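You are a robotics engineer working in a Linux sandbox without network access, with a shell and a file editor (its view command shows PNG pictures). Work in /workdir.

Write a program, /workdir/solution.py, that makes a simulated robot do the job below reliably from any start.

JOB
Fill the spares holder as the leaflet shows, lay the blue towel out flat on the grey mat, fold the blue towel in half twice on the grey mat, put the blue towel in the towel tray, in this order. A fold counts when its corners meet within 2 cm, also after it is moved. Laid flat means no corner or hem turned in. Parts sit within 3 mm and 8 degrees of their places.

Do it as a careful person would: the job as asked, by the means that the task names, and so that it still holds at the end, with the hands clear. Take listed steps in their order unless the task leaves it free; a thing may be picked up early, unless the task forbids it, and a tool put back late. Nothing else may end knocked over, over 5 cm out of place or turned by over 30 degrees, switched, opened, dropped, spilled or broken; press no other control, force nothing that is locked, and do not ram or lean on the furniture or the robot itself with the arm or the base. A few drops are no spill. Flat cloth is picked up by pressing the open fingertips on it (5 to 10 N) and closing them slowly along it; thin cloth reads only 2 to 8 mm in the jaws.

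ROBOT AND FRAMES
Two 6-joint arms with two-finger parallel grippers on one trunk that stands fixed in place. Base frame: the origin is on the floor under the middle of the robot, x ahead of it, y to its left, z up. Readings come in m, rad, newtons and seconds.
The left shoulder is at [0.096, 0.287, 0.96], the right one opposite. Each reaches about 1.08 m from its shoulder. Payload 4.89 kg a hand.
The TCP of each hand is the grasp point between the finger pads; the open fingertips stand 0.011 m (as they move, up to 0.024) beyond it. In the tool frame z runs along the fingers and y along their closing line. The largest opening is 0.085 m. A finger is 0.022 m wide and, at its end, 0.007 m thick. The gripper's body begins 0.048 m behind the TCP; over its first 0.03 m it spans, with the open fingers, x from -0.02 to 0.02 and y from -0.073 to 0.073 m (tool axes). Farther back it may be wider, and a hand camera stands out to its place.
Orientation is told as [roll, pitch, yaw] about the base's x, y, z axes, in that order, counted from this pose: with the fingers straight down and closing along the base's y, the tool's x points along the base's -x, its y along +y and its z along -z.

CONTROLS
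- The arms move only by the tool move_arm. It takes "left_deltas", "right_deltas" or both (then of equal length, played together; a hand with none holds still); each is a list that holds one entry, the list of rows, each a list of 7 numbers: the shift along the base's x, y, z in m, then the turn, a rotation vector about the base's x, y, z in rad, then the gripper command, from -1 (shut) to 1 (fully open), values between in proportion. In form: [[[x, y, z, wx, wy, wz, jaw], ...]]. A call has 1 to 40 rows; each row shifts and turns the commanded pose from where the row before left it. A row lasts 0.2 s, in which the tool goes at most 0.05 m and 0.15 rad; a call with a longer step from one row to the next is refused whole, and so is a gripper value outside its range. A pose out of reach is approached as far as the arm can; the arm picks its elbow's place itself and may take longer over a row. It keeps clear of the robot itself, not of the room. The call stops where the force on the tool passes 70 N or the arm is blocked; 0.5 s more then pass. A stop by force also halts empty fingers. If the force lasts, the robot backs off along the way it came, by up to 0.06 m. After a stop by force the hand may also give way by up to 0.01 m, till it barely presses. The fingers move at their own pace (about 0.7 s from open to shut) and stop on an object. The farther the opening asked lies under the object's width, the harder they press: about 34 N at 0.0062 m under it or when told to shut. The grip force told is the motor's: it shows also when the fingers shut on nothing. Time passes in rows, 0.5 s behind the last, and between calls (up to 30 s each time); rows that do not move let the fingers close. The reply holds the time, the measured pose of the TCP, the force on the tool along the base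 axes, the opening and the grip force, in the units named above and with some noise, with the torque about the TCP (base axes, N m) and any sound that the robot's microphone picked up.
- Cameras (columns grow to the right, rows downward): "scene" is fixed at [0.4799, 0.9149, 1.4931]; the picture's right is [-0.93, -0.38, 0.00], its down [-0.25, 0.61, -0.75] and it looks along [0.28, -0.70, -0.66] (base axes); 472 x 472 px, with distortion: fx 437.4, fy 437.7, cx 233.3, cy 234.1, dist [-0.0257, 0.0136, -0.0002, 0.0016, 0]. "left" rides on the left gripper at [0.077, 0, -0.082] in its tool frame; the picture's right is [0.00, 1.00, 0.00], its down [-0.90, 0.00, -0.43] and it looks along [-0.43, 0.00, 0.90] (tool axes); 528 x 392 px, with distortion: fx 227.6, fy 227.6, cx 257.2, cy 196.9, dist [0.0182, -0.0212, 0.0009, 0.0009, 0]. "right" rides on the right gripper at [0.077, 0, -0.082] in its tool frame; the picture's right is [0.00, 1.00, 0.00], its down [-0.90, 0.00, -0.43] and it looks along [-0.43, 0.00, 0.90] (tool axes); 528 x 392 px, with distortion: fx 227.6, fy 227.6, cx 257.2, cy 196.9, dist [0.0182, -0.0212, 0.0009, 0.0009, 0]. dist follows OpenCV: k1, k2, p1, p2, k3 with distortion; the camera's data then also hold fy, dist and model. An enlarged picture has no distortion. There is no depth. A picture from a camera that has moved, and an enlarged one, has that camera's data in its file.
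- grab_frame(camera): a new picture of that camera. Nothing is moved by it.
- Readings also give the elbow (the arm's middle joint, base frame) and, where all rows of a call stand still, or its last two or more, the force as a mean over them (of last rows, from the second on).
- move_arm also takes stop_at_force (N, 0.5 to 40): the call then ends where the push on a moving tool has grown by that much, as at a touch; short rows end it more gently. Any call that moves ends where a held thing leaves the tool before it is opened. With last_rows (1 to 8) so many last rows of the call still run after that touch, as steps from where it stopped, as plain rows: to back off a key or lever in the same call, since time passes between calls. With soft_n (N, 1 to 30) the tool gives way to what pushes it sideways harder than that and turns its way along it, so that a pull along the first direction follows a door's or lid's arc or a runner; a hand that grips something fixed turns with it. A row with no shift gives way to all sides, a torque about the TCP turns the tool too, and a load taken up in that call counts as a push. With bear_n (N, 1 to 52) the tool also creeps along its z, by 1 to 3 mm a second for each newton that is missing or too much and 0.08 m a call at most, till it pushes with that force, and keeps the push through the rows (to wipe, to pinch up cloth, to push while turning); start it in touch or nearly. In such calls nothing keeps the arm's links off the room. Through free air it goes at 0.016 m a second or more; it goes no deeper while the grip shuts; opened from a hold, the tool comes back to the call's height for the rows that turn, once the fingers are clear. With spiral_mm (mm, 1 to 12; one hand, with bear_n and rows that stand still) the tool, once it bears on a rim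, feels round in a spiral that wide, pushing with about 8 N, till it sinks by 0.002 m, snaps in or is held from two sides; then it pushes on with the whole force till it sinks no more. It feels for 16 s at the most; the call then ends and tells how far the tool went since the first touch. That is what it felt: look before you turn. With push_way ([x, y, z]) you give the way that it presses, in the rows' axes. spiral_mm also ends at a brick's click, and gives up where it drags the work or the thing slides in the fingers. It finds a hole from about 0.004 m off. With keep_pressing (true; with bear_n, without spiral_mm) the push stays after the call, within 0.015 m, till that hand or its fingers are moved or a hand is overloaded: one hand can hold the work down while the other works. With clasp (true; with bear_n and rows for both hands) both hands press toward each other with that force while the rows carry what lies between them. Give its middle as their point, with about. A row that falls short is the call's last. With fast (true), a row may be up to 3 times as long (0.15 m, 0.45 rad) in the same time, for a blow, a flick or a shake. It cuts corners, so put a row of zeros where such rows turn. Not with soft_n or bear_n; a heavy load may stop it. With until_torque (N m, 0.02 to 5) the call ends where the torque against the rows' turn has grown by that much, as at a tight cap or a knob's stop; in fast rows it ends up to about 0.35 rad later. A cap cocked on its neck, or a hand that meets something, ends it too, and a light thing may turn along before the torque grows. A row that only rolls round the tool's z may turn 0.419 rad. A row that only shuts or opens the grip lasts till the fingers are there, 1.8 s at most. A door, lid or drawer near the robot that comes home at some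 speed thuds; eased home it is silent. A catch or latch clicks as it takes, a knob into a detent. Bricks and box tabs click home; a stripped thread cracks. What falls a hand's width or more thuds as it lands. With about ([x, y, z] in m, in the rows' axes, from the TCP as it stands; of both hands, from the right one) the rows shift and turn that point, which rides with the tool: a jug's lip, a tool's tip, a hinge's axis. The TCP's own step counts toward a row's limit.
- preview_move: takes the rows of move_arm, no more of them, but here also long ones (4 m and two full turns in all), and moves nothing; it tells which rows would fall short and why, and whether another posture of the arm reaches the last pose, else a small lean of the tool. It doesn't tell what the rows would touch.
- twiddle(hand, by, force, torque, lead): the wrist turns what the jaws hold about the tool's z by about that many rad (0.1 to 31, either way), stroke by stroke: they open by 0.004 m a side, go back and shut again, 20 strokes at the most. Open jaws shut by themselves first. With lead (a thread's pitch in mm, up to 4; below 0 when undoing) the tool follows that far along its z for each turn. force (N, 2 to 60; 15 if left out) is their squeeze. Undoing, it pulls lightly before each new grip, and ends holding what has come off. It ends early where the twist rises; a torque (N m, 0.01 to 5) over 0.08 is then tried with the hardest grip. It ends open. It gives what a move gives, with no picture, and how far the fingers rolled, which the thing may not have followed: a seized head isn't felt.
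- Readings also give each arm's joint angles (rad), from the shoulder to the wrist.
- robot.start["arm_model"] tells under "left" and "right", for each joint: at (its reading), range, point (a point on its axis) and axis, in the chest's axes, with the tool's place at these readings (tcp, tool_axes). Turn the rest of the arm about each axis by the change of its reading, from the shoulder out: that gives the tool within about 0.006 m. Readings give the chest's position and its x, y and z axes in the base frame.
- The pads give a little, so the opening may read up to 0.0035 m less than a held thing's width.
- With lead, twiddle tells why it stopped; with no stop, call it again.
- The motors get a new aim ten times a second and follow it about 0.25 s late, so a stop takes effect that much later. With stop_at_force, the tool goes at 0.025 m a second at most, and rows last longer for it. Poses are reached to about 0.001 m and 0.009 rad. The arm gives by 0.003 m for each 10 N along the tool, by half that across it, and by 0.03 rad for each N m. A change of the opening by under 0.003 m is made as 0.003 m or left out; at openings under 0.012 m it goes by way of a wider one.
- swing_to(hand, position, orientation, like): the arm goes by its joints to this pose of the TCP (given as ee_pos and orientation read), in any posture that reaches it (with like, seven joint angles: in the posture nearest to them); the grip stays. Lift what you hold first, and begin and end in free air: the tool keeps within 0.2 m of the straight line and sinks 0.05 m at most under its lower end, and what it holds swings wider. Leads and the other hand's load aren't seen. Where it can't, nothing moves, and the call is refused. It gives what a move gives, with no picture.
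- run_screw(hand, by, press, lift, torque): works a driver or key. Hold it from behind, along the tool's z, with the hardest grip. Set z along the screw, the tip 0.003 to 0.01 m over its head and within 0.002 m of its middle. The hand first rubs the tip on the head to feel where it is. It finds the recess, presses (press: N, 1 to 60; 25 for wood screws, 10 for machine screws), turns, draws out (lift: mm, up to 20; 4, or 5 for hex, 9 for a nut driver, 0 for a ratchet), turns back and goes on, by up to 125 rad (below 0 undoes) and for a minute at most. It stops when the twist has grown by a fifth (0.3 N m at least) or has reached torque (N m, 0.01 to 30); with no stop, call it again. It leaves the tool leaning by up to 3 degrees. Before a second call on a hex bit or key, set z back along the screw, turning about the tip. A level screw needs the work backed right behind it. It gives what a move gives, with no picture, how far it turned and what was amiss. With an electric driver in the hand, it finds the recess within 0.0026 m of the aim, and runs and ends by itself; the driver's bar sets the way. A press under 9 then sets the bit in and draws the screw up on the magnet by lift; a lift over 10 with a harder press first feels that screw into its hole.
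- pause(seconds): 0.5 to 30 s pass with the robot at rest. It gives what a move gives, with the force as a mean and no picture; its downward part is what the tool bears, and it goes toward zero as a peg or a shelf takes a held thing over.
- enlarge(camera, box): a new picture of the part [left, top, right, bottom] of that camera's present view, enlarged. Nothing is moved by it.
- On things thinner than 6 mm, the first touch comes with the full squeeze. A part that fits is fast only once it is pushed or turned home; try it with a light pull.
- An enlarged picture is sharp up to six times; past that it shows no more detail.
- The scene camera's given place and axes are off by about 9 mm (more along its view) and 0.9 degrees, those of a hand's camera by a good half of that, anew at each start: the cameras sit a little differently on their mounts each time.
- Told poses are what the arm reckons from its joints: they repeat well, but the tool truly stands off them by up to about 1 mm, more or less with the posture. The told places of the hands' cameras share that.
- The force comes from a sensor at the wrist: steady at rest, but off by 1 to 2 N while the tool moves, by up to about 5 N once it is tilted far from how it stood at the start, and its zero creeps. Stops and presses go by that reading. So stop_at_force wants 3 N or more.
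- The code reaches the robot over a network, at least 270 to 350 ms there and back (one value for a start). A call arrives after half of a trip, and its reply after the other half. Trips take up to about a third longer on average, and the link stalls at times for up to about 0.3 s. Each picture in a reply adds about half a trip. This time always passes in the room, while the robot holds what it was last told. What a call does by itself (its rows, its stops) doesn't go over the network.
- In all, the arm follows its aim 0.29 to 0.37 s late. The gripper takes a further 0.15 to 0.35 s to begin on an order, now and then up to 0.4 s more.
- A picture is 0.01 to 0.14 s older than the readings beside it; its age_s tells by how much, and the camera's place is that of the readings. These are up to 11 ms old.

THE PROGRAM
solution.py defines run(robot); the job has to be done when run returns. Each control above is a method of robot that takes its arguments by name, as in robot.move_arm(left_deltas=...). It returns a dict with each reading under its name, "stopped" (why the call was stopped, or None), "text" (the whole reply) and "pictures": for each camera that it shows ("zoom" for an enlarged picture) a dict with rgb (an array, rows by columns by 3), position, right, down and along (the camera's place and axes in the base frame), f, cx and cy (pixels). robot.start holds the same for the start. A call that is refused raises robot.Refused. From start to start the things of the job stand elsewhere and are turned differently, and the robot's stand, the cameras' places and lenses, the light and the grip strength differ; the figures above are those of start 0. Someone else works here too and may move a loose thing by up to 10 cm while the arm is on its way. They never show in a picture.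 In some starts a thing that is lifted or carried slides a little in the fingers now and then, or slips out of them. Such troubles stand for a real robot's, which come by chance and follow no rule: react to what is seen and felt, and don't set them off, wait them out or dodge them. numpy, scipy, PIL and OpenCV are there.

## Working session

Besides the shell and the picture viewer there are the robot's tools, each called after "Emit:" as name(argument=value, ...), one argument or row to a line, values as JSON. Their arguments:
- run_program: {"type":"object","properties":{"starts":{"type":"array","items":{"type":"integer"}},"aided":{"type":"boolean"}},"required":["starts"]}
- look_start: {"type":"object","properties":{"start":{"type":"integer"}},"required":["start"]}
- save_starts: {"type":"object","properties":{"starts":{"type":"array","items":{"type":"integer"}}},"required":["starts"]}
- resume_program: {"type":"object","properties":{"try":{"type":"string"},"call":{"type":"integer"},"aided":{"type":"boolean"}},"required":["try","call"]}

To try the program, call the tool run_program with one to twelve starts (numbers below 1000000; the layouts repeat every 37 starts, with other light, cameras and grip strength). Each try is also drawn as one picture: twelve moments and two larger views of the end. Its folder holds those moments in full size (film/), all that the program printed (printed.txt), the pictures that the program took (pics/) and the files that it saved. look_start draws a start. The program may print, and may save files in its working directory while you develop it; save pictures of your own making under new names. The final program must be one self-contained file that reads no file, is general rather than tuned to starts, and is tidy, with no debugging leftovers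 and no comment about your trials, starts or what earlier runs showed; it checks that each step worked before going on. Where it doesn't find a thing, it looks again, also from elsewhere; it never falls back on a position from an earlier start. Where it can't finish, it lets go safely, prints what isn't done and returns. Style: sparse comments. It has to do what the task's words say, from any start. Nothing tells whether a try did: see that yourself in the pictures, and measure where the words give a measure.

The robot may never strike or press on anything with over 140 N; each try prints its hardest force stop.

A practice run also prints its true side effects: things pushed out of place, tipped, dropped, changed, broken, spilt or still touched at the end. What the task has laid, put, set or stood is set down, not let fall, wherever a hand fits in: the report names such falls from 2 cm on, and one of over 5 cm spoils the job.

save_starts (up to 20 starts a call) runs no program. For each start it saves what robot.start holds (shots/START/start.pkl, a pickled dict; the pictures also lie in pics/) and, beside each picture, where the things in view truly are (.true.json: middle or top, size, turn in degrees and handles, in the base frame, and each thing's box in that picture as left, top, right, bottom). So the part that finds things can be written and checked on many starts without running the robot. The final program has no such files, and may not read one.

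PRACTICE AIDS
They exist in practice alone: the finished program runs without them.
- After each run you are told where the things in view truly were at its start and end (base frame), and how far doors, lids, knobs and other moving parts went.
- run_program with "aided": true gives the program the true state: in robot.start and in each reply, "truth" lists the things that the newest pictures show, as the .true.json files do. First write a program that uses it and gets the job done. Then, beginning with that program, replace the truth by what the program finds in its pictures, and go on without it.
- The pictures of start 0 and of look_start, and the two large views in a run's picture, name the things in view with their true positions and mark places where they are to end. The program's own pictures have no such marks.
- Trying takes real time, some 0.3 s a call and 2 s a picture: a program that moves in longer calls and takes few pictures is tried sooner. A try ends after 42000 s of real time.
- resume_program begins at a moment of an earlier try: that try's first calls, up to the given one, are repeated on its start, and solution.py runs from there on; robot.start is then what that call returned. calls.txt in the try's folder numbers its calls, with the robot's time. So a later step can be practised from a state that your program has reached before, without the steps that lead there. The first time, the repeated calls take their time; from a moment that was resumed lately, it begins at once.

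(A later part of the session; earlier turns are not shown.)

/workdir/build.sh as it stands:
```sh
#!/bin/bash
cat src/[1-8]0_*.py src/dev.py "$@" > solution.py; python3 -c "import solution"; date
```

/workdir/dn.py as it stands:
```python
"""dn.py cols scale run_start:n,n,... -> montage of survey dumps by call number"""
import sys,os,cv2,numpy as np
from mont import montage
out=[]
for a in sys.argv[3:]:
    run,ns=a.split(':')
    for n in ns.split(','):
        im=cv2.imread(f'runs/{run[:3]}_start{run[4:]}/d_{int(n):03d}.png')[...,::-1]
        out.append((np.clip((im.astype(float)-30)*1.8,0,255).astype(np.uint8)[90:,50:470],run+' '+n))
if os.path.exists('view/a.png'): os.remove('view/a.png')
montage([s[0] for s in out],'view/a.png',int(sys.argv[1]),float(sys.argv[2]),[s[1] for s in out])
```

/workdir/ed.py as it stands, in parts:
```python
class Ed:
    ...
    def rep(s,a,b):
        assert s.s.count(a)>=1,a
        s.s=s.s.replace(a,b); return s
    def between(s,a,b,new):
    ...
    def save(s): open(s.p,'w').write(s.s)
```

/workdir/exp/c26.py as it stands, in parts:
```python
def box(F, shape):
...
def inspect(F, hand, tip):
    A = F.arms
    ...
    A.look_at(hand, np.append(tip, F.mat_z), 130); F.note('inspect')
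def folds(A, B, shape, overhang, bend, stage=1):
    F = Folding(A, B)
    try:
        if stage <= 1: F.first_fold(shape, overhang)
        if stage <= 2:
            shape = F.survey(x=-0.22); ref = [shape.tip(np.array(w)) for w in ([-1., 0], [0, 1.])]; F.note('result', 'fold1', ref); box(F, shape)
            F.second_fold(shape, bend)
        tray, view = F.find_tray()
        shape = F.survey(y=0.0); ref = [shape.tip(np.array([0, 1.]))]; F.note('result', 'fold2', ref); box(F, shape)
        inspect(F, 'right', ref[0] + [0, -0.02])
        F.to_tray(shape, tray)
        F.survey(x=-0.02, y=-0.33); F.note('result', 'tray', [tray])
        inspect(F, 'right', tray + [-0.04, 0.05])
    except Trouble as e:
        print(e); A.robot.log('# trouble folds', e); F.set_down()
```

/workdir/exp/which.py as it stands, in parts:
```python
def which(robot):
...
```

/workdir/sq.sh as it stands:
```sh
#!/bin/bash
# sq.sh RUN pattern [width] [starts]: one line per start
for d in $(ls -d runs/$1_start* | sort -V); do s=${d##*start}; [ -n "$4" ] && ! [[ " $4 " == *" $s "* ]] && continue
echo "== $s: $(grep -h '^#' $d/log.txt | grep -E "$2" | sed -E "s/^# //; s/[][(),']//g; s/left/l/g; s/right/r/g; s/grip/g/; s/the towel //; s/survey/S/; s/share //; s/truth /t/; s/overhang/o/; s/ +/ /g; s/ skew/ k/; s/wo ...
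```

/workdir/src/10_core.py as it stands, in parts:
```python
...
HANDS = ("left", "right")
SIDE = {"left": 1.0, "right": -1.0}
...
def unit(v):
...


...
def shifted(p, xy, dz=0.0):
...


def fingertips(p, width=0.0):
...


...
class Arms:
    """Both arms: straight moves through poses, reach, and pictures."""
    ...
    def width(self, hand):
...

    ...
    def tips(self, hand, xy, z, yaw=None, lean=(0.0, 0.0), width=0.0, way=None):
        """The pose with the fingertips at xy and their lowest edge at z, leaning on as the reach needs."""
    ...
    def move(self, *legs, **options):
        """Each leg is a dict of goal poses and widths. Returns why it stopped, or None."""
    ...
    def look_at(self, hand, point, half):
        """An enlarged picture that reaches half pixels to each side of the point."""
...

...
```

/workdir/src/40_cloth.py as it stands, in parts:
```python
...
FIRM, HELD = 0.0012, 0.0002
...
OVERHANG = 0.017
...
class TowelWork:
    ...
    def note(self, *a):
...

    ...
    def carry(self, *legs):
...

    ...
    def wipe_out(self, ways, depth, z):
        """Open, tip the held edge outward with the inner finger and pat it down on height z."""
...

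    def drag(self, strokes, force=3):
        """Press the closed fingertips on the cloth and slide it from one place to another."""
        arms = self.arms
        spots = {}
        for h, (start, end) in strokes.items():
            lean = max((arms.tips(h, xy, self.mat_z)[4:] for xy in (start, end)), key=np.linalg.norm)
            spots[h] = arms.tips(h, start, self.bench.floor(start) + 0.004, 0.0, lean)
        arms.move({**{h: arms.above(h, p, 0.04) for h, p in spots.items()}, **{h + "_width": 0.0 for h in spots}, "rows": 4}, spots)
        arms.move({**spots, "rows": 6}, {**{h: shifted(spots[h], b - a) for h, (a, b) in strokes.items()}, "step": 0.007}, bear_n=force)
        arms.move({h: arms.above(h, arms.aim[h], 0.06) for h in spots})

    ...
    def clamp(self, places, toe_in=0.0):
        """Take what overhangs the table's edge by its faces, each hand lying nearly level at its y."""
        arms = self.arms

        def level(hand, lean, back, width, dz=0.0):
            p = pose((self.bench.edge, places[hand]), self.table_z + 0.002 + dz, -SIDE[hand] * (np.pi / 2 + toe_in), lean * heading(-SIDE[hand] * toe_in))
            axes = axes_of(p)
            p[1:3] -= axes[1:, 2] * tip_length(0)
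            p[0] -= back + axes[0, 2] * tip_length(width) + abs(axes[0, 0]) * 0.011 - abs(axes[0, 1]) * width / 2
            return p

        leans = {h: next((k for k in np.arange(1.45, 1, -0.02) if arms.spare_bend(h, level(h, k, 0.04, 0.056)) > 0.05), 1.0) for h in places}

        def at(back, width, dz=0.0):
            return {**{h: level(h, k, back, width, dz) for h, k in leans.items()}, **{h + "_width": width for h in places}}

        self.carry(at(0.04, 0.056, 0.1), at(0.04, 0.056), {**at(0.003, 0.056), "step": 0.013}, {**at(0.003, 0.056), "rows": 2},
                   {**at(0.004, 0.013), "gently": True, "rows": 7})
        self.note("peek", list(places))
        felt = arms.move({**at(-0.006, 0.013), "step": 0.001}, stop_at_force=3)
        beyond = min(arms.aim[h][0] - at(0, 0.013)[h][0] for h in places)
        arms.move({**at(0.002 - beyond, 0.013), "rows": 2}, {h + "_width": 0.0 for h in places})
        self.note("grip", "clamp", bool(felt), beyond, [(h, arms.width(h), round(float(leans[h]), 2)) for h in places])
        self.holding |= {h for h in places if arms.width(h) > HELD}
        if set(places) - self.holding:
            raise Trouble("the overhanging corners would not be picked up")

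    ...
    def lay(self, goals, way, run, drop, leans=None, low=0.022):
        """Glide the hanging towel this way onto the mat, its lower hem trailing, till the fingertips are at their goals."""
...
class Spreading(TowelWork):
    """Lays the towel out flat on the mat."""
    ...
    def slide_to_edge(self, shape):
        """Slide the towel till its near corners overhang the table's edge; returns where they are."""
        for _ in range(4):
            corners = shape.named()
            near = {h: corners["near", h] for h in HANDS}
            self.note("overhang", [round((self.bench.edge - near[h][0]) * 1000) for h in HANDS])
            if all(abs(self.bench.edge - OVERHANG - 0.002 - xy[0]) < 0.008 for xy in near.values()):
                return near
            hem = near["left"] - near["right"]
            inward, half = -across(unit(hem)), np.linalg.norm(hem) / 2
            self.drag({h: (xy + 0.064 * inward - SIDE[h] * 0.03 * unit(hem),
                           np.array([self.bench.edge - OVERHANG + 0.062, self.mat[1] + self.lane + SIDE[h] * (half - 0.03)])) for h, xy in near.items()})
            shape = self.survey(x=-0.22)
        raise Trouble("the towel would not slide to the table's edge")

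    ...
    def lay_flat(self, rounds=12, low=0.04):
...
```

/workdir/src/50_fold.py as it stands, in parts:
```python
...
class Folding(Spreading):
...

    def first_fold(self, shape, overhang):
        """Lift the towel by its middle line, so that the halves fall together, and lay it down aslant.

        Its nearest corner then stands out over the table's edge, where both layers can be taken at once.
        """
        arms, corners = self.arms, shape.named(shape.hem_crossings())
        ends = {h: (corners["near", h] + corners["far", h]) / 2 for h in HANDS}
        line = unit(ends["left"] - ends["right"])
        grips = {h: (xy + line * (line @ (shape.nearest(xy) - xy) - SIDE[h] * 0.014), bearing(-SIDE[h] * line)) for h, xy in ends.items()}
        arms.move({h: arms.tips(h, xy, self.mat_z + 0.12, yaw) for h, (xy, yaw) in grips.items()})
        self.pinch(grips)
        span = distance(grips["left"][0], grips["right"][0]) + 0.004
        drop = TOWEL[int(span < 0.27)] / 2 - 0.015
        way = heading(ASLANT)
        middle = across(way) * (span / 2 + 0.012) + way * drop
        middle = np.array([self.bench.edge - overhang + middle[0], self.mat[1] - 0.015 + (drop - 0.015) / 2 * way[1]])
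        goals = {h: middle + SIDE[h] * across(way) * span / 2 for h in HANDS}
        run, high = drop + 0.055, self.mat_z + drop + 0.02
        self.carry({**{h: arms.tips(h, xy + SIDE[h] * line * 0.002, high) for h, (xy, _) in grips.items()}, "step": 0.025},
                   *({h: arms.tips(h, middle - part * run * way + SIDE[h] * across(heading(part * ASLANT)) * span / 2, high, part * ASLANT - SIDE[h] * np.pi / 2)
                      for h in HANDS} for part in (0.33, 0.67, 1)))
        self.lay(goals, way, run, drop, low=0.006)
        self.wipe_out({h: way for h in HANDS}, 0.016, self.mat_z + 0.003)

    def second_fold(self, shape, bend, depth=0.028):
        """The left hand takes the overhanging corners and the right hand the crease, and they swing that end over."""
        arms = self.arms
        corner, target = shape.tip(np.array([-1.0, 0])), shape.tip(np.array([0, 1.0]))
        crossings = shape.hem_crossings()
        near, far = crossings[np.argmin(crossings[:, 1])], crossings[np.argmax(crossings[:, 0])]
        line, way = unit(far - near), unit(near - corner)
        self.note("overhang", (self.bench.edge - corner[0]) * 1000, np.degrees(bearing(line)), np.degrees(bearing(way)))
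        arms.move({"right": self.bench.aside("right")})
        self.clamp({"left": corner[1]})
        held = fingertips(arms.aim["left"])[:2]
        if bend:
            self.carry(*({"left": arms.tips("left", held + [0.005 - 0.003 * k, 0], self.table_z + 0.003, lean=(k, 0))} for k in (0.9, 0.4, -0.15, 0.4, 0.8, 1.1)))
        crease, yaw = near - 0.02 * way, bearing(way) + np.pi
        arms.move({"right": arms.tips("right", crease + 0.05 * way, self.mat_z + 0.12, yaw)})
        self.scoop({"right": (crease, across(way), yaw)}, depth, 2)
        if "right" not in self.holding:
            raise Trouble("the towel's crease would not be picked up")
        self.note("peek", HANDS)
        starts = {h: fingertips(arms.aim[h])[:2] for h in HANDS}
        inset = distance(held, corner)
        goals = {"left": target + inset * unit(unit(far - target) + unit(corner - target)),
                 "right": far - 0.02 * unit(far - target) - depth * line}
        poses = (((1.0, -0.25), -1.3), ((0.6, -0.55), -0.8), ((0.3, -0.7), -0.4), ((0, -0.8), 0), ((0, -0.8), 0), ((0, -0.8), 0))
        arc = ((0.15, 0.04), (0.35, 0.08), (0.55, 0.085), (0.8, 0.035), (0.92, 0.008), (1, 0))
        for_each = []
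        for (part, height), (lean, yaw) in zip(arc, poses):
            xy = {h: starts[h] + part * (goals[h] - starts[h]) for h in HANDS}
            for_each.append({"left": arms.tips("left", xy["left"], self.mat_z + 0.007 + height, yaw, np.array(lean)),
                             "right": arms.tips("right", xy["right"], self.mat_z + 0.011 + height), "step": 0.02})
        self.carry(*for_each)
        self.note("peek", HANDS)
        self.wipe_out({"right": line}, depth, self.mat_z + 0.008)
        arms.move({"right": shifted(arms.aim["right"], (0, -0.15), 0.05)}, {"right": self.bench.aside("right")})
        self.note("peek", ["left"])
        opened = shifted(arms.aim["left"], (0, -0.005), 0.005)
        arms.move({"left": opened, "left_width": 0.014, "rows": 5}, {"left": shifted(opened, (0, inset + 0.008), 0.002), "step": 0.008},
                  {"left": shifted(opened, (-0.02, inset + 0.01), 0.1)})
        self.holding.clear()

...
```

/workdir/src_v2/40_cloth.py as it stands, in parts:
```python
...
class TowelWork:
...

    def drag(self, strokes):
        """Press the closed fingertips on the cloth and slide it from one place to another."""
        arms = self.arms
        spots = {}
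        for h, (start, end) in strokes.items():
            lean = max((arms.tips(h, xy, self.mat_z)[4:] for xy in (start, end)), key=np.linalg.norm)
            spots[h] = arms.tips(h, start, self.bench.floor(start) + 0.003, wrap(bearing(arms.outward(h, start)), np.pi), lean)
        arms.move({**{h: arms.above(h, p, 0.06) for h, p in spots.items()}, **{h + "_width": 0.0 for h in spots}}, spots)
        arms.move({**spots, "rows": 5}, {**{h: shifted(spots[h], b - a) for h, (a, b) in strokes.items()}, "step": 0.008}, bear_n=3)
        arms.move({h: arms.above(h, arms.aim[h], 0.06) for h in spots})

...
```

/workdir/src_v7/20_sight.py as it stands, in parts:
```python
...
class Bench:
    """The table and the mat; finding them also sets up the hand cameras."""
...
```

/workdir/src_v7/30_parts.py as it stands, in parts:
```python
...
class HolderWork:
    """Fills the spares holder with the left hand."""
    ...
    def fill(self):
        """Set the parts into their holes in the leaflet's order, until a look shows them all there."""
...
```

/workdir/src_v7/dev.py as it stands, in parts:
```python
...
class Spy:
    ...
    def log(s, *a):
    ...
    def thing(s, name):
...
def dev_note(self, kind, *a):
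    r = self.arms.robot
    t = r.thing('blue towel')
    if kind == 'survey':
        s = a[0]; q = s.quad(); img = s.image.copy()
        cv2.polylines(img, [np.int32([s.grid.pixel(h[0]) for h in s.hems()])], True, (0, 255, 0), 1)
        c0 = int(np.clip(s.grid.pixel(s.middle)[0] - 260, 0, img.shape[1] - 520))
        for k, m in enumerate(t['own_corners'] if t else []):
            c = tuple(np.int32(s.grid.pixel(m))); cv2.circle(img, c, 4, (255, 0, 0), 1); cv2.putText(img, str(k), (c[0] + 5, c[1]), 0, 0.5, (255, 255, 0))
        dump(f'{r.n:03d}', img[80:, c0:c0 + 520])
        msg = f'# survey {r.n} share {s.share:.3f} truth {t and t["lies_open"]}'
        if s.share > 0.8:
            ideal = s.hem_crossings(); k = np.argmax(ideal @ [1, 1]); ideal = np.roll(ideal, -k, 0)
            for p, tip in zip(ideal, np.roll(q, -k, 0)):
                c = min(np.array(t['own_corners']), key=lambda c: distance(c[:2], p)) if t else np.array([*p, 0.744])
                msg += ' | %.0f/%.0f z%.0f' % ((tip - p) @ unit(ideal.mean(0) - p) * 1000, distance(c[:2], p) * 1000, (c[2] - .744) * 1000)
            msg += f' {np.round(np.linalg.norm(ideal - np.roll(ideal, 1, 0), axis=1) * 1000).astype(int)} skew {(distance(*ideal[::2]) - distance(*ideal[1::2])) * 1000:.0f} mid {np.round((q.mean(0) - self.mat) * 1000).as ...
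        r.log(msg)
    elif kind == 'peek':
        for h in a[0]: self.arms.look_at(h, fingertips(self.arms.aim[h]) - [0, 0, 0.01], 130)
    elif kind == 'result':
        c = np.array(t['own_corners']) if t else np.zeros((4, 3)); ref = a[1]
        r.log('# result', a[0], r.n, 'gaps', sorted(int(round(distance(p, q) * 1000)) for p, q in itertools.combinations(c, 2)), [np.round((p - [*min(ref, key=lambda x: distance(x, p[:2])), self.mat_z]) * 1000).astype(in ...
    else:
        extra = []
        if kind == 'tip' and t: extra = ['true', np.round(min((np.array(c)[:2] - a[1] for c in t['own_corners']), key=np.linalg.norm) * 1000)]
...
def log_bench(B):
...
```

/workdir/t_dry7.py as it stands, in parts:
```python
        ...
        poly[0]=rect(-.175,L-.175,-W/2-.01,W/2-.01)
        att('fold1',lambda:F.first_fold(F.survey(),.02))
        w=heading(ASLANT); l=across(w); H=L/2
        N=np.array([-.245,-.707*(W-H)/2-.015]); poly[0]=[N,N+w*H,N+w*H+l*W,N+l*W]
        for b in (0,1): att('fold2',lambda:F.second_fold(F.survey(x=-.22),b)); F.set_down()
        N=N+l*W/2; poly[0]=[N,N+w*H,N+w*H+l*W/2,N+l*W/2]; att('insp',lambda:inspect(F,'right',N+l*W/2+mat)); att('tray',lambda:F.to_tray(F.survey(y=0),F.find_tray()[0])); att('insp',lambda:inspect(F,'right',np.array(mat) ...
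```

View /workdir/view/a.png

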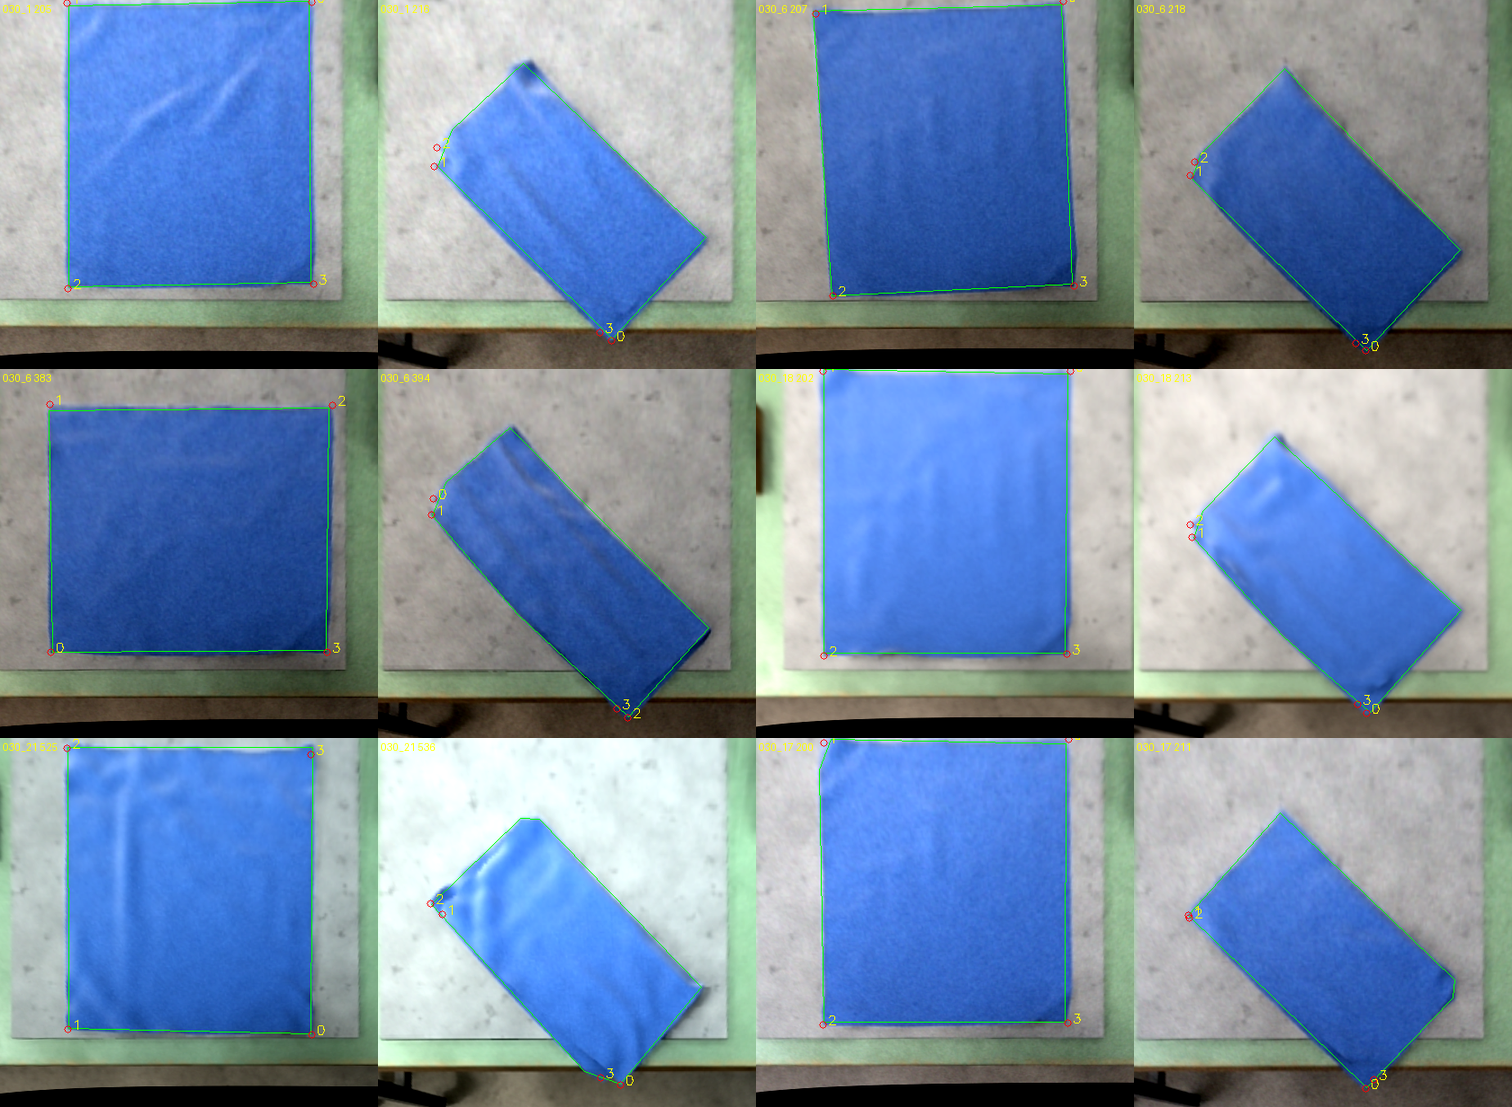

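```bash
cd /workdir
python3 - <<'E'
from ed import Ed
e=Ed('src/40_cloth.py')
e.rep("def drag(self, strokes, force=3):","def drag(self, strokes):")
e.rep('''{**spots, "rows": 6}, {**{h: shifted(spots[h], b - a) for h, (a, b) in strokes.items()}, "step": 0.007}, bear_n=force)''','''{**spots, "rows": 7}, {**{h: shifted(spots[h], b - a) for h, (a, b) in strokes.items()}, "step": 0.007}, bear_n=5.5)''')
e.rep('''{**at(0.003, 0.056), "step": 0.013}, {**at(0.003, 0.056), "rows": 2},
                   {**at(0.004, 0.013)''','''{**at(0.004, 0.056), "step": 0.013}, {**at(0.004, 0.056), "rows": 2},
                   {**at(0.005, 0.013)''')
e.rep('''        self.note("peek", list(places))
''','')
e.rep('''        self.holding |= {h for h in places if arms.width(h) > HELD}
''','''        self.bench.edge += beyond if felt else 0
        self.holding |= {h for h in places if arms.width(h) > HELD}
''')
e.rep("OVERHANG - 0.002 - xy[0]) < 0.008","OVERHANG - 0.001 - xy[0]) < 0.009")
e.rep('''xy + 0.064 * inward - SIDE[h] * 0.03 * unit(hem),
                           np.array([self.bench.edge - OVERHANG + 0.062, self.mat[1] + self.lane + SIDE[h] * (half - 0.03)]))''','''xy + 0.052 * inward - SIDE[h] * 0.025 * unit(hem),
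                           np.array([self.bench.edge - OVERHANG + 0.049, self.mat[1] + self.lane + SIDE[h] * (half - 0.023)]))''')
e.save()
e=Ed('src/50_fold.py')
e.rep("def first_fold(self, shape, overhang):","def first_fold(self, shape, overhang, release):")
e.rep('''        self.lay(goals, way, run, drop, low=0.006)
        self.wipe_out({h: way for h in HANDS}, 0.016, self.mat_z + 0.003)
''','''        self.note("stage", "hung")
        if release == 2:
            self.lay({h: xy - 0.006 * way for h, xy in goals.items()}, way, run - 0.006, drop, low=0.025)
        else:
            self.lay(goals, way, run, drop, low=0.006)
        self.note("stage", "laid")

        def at(on, height):
            return {**{h: arms.tips(h, xy + on * way, self.mat_z + height, width=0.036) for h, xy in goals.items()}, "step": 0.012}

        if release == 0:
            self.wipe_out({h: way for h in HANDS}, 0.016, self.mat_z + 0.003)
        else:
            arms.move({h + "_width": 0.036 for h in HANDS})
            self.holding.clear()
            self.note("stage", "opened")
            if release == 1:
                arms.move(at(0.008, 0.016), at(0.04, 0.014), {**at(0.04, 0.004), "rows": 3}, {**at(0.04, 0.07), "step": 0.035})
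            else:
                arms.move(at(0.045, 0.02), {**at(0.045, 0.07), "step": 0.035})
''')
e.rep("def second_fold(self, shape, bend, depth=0.028):","def second_fold(self, shape, rise, depth=0.028):")
e.between("        if bend:","        crease, yaw = near","")
e.rep('''target + inset * unit(unit(far - target) + unit(corner - target)),''','''target + inset * unit(unit(far - target) + unit(corner - target)) - 0.2 * rise * line,''')
e.rep('''self.mat_z + 0.007 + height, yaw''','''self.mat_z + 0.007 + max(height, rise), yaw''')
e.rep('''        self.note("peek", HANDS)
        starts''','''        starts''')
e.rep('''        self.carry(*for_each)
        self.note("peek", HANDS)''','''        self.carry(*for_each)
        self.note("stage", "swung")''')
e.rep('''        self.note("peek", ["left"])''','''        self.note("stage", "right off")''')
e.rep('''(0, inset + 0.008), 0.002), "step": 0.008},
                  {"left": shifted(opened, (-0.02, inset + 0.01), 0.1)})''','''(0, inset + 0.008 + 0.3 * rise), 0.002 - 0.5 * rise), "step": 0.008},
                  {"left": shifted(opened, (-0.02, inset + 0.01 + 0.3 * rise), 0.1)})''')
e.save()
e=Ed('src/dev.py')
e.rep("    elif kind == 'result':","""    elif kind == 'stage':
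        self.arms.look_at('left', fingertips(self.arms.aim['left']) - [0, 0, 0.01], 130); t = r.thing('blue towel')
        c = np.array(t['own_corners']) if t else np.zeros((4, 3)); c = c[np.argsort(-c[:, 1])] if a[0] in ('hung',) else c
        if a[0] == 'hung': self.order = np.argsort(-np.array(t['own_corners'])[:, 1]) if t else range(4)
        else: c = c[getattr(self, 'order', np.arange(4))]
        M = np.array([[.707, -.707, 0], [.707, .707, 0], [0, 0, 1]])
        r.log('# stage', a[0], r.n, *[np.round(M @ d * 1000).astype(int) for d in ((c[0] - c[1], c[2] - c[3]) if a[0] in ('hung', 'laid', 'opened', 'fold1') else c - [*c[:2, :2].mean(0), self.mat_z])])
    elif kind == 'result':""").save()
e=Ed('exp/c26.py')
e.rep("overhang, bend, stage=1","release, rise, stage=1").rep("F.first_fold(shape, overhang)","F.first_fold(shape, 0.024, release); F.note('stage', 'fold1')").rep("F.second_fold(shape, bend)","F.second_fold(shape, rise); F.note('stage', 'fold2')").save()
E
cat > exp/e27.py <<'E'
def run(robot):
    s = which(robot)
    robot = Spy(robot); A = Arms(robot); B = Bench(A); log_bench(B)
    try:
        try: HolderWork(A, B).fill()
        except Trouble as e: robot.log('# trouble holder', e)
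        k = [1,2,3,4,5,6,7,16,17,18,20,21].index(s)
        release, rise = (1, 2, 0, 1, 2, 1)[k % 6], (0, 0.02)[k // 3 % 2]
        robot.log('# variant', s, release, rise)
        folds(A, B, Spreading(A, B).lay_flat(5), release, rise)
    except Trouble as e: print(e); robot.log('# trouble end', e)
E
./build.sh exp/which.py exp/c26.py exp/e27.py; sed -i "s/att('fold1',lambda:F.first_fold(F.survey(),.02))/[att('fold1',lambda:F.first_fold(F.survey(),.02,k)) for k in range(3)]/; s/for b in (0,1)/for b in (0,.02)/" t_dry7.py; python3 t_dry7.py
```

```text
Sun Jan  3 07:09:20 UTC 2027
(0.871, -0.1)
(0.871, 0.1)
(0.871, 0)
(0.821, 0.0)
(0.821, -0.1)
(0.821, 0.1)
```

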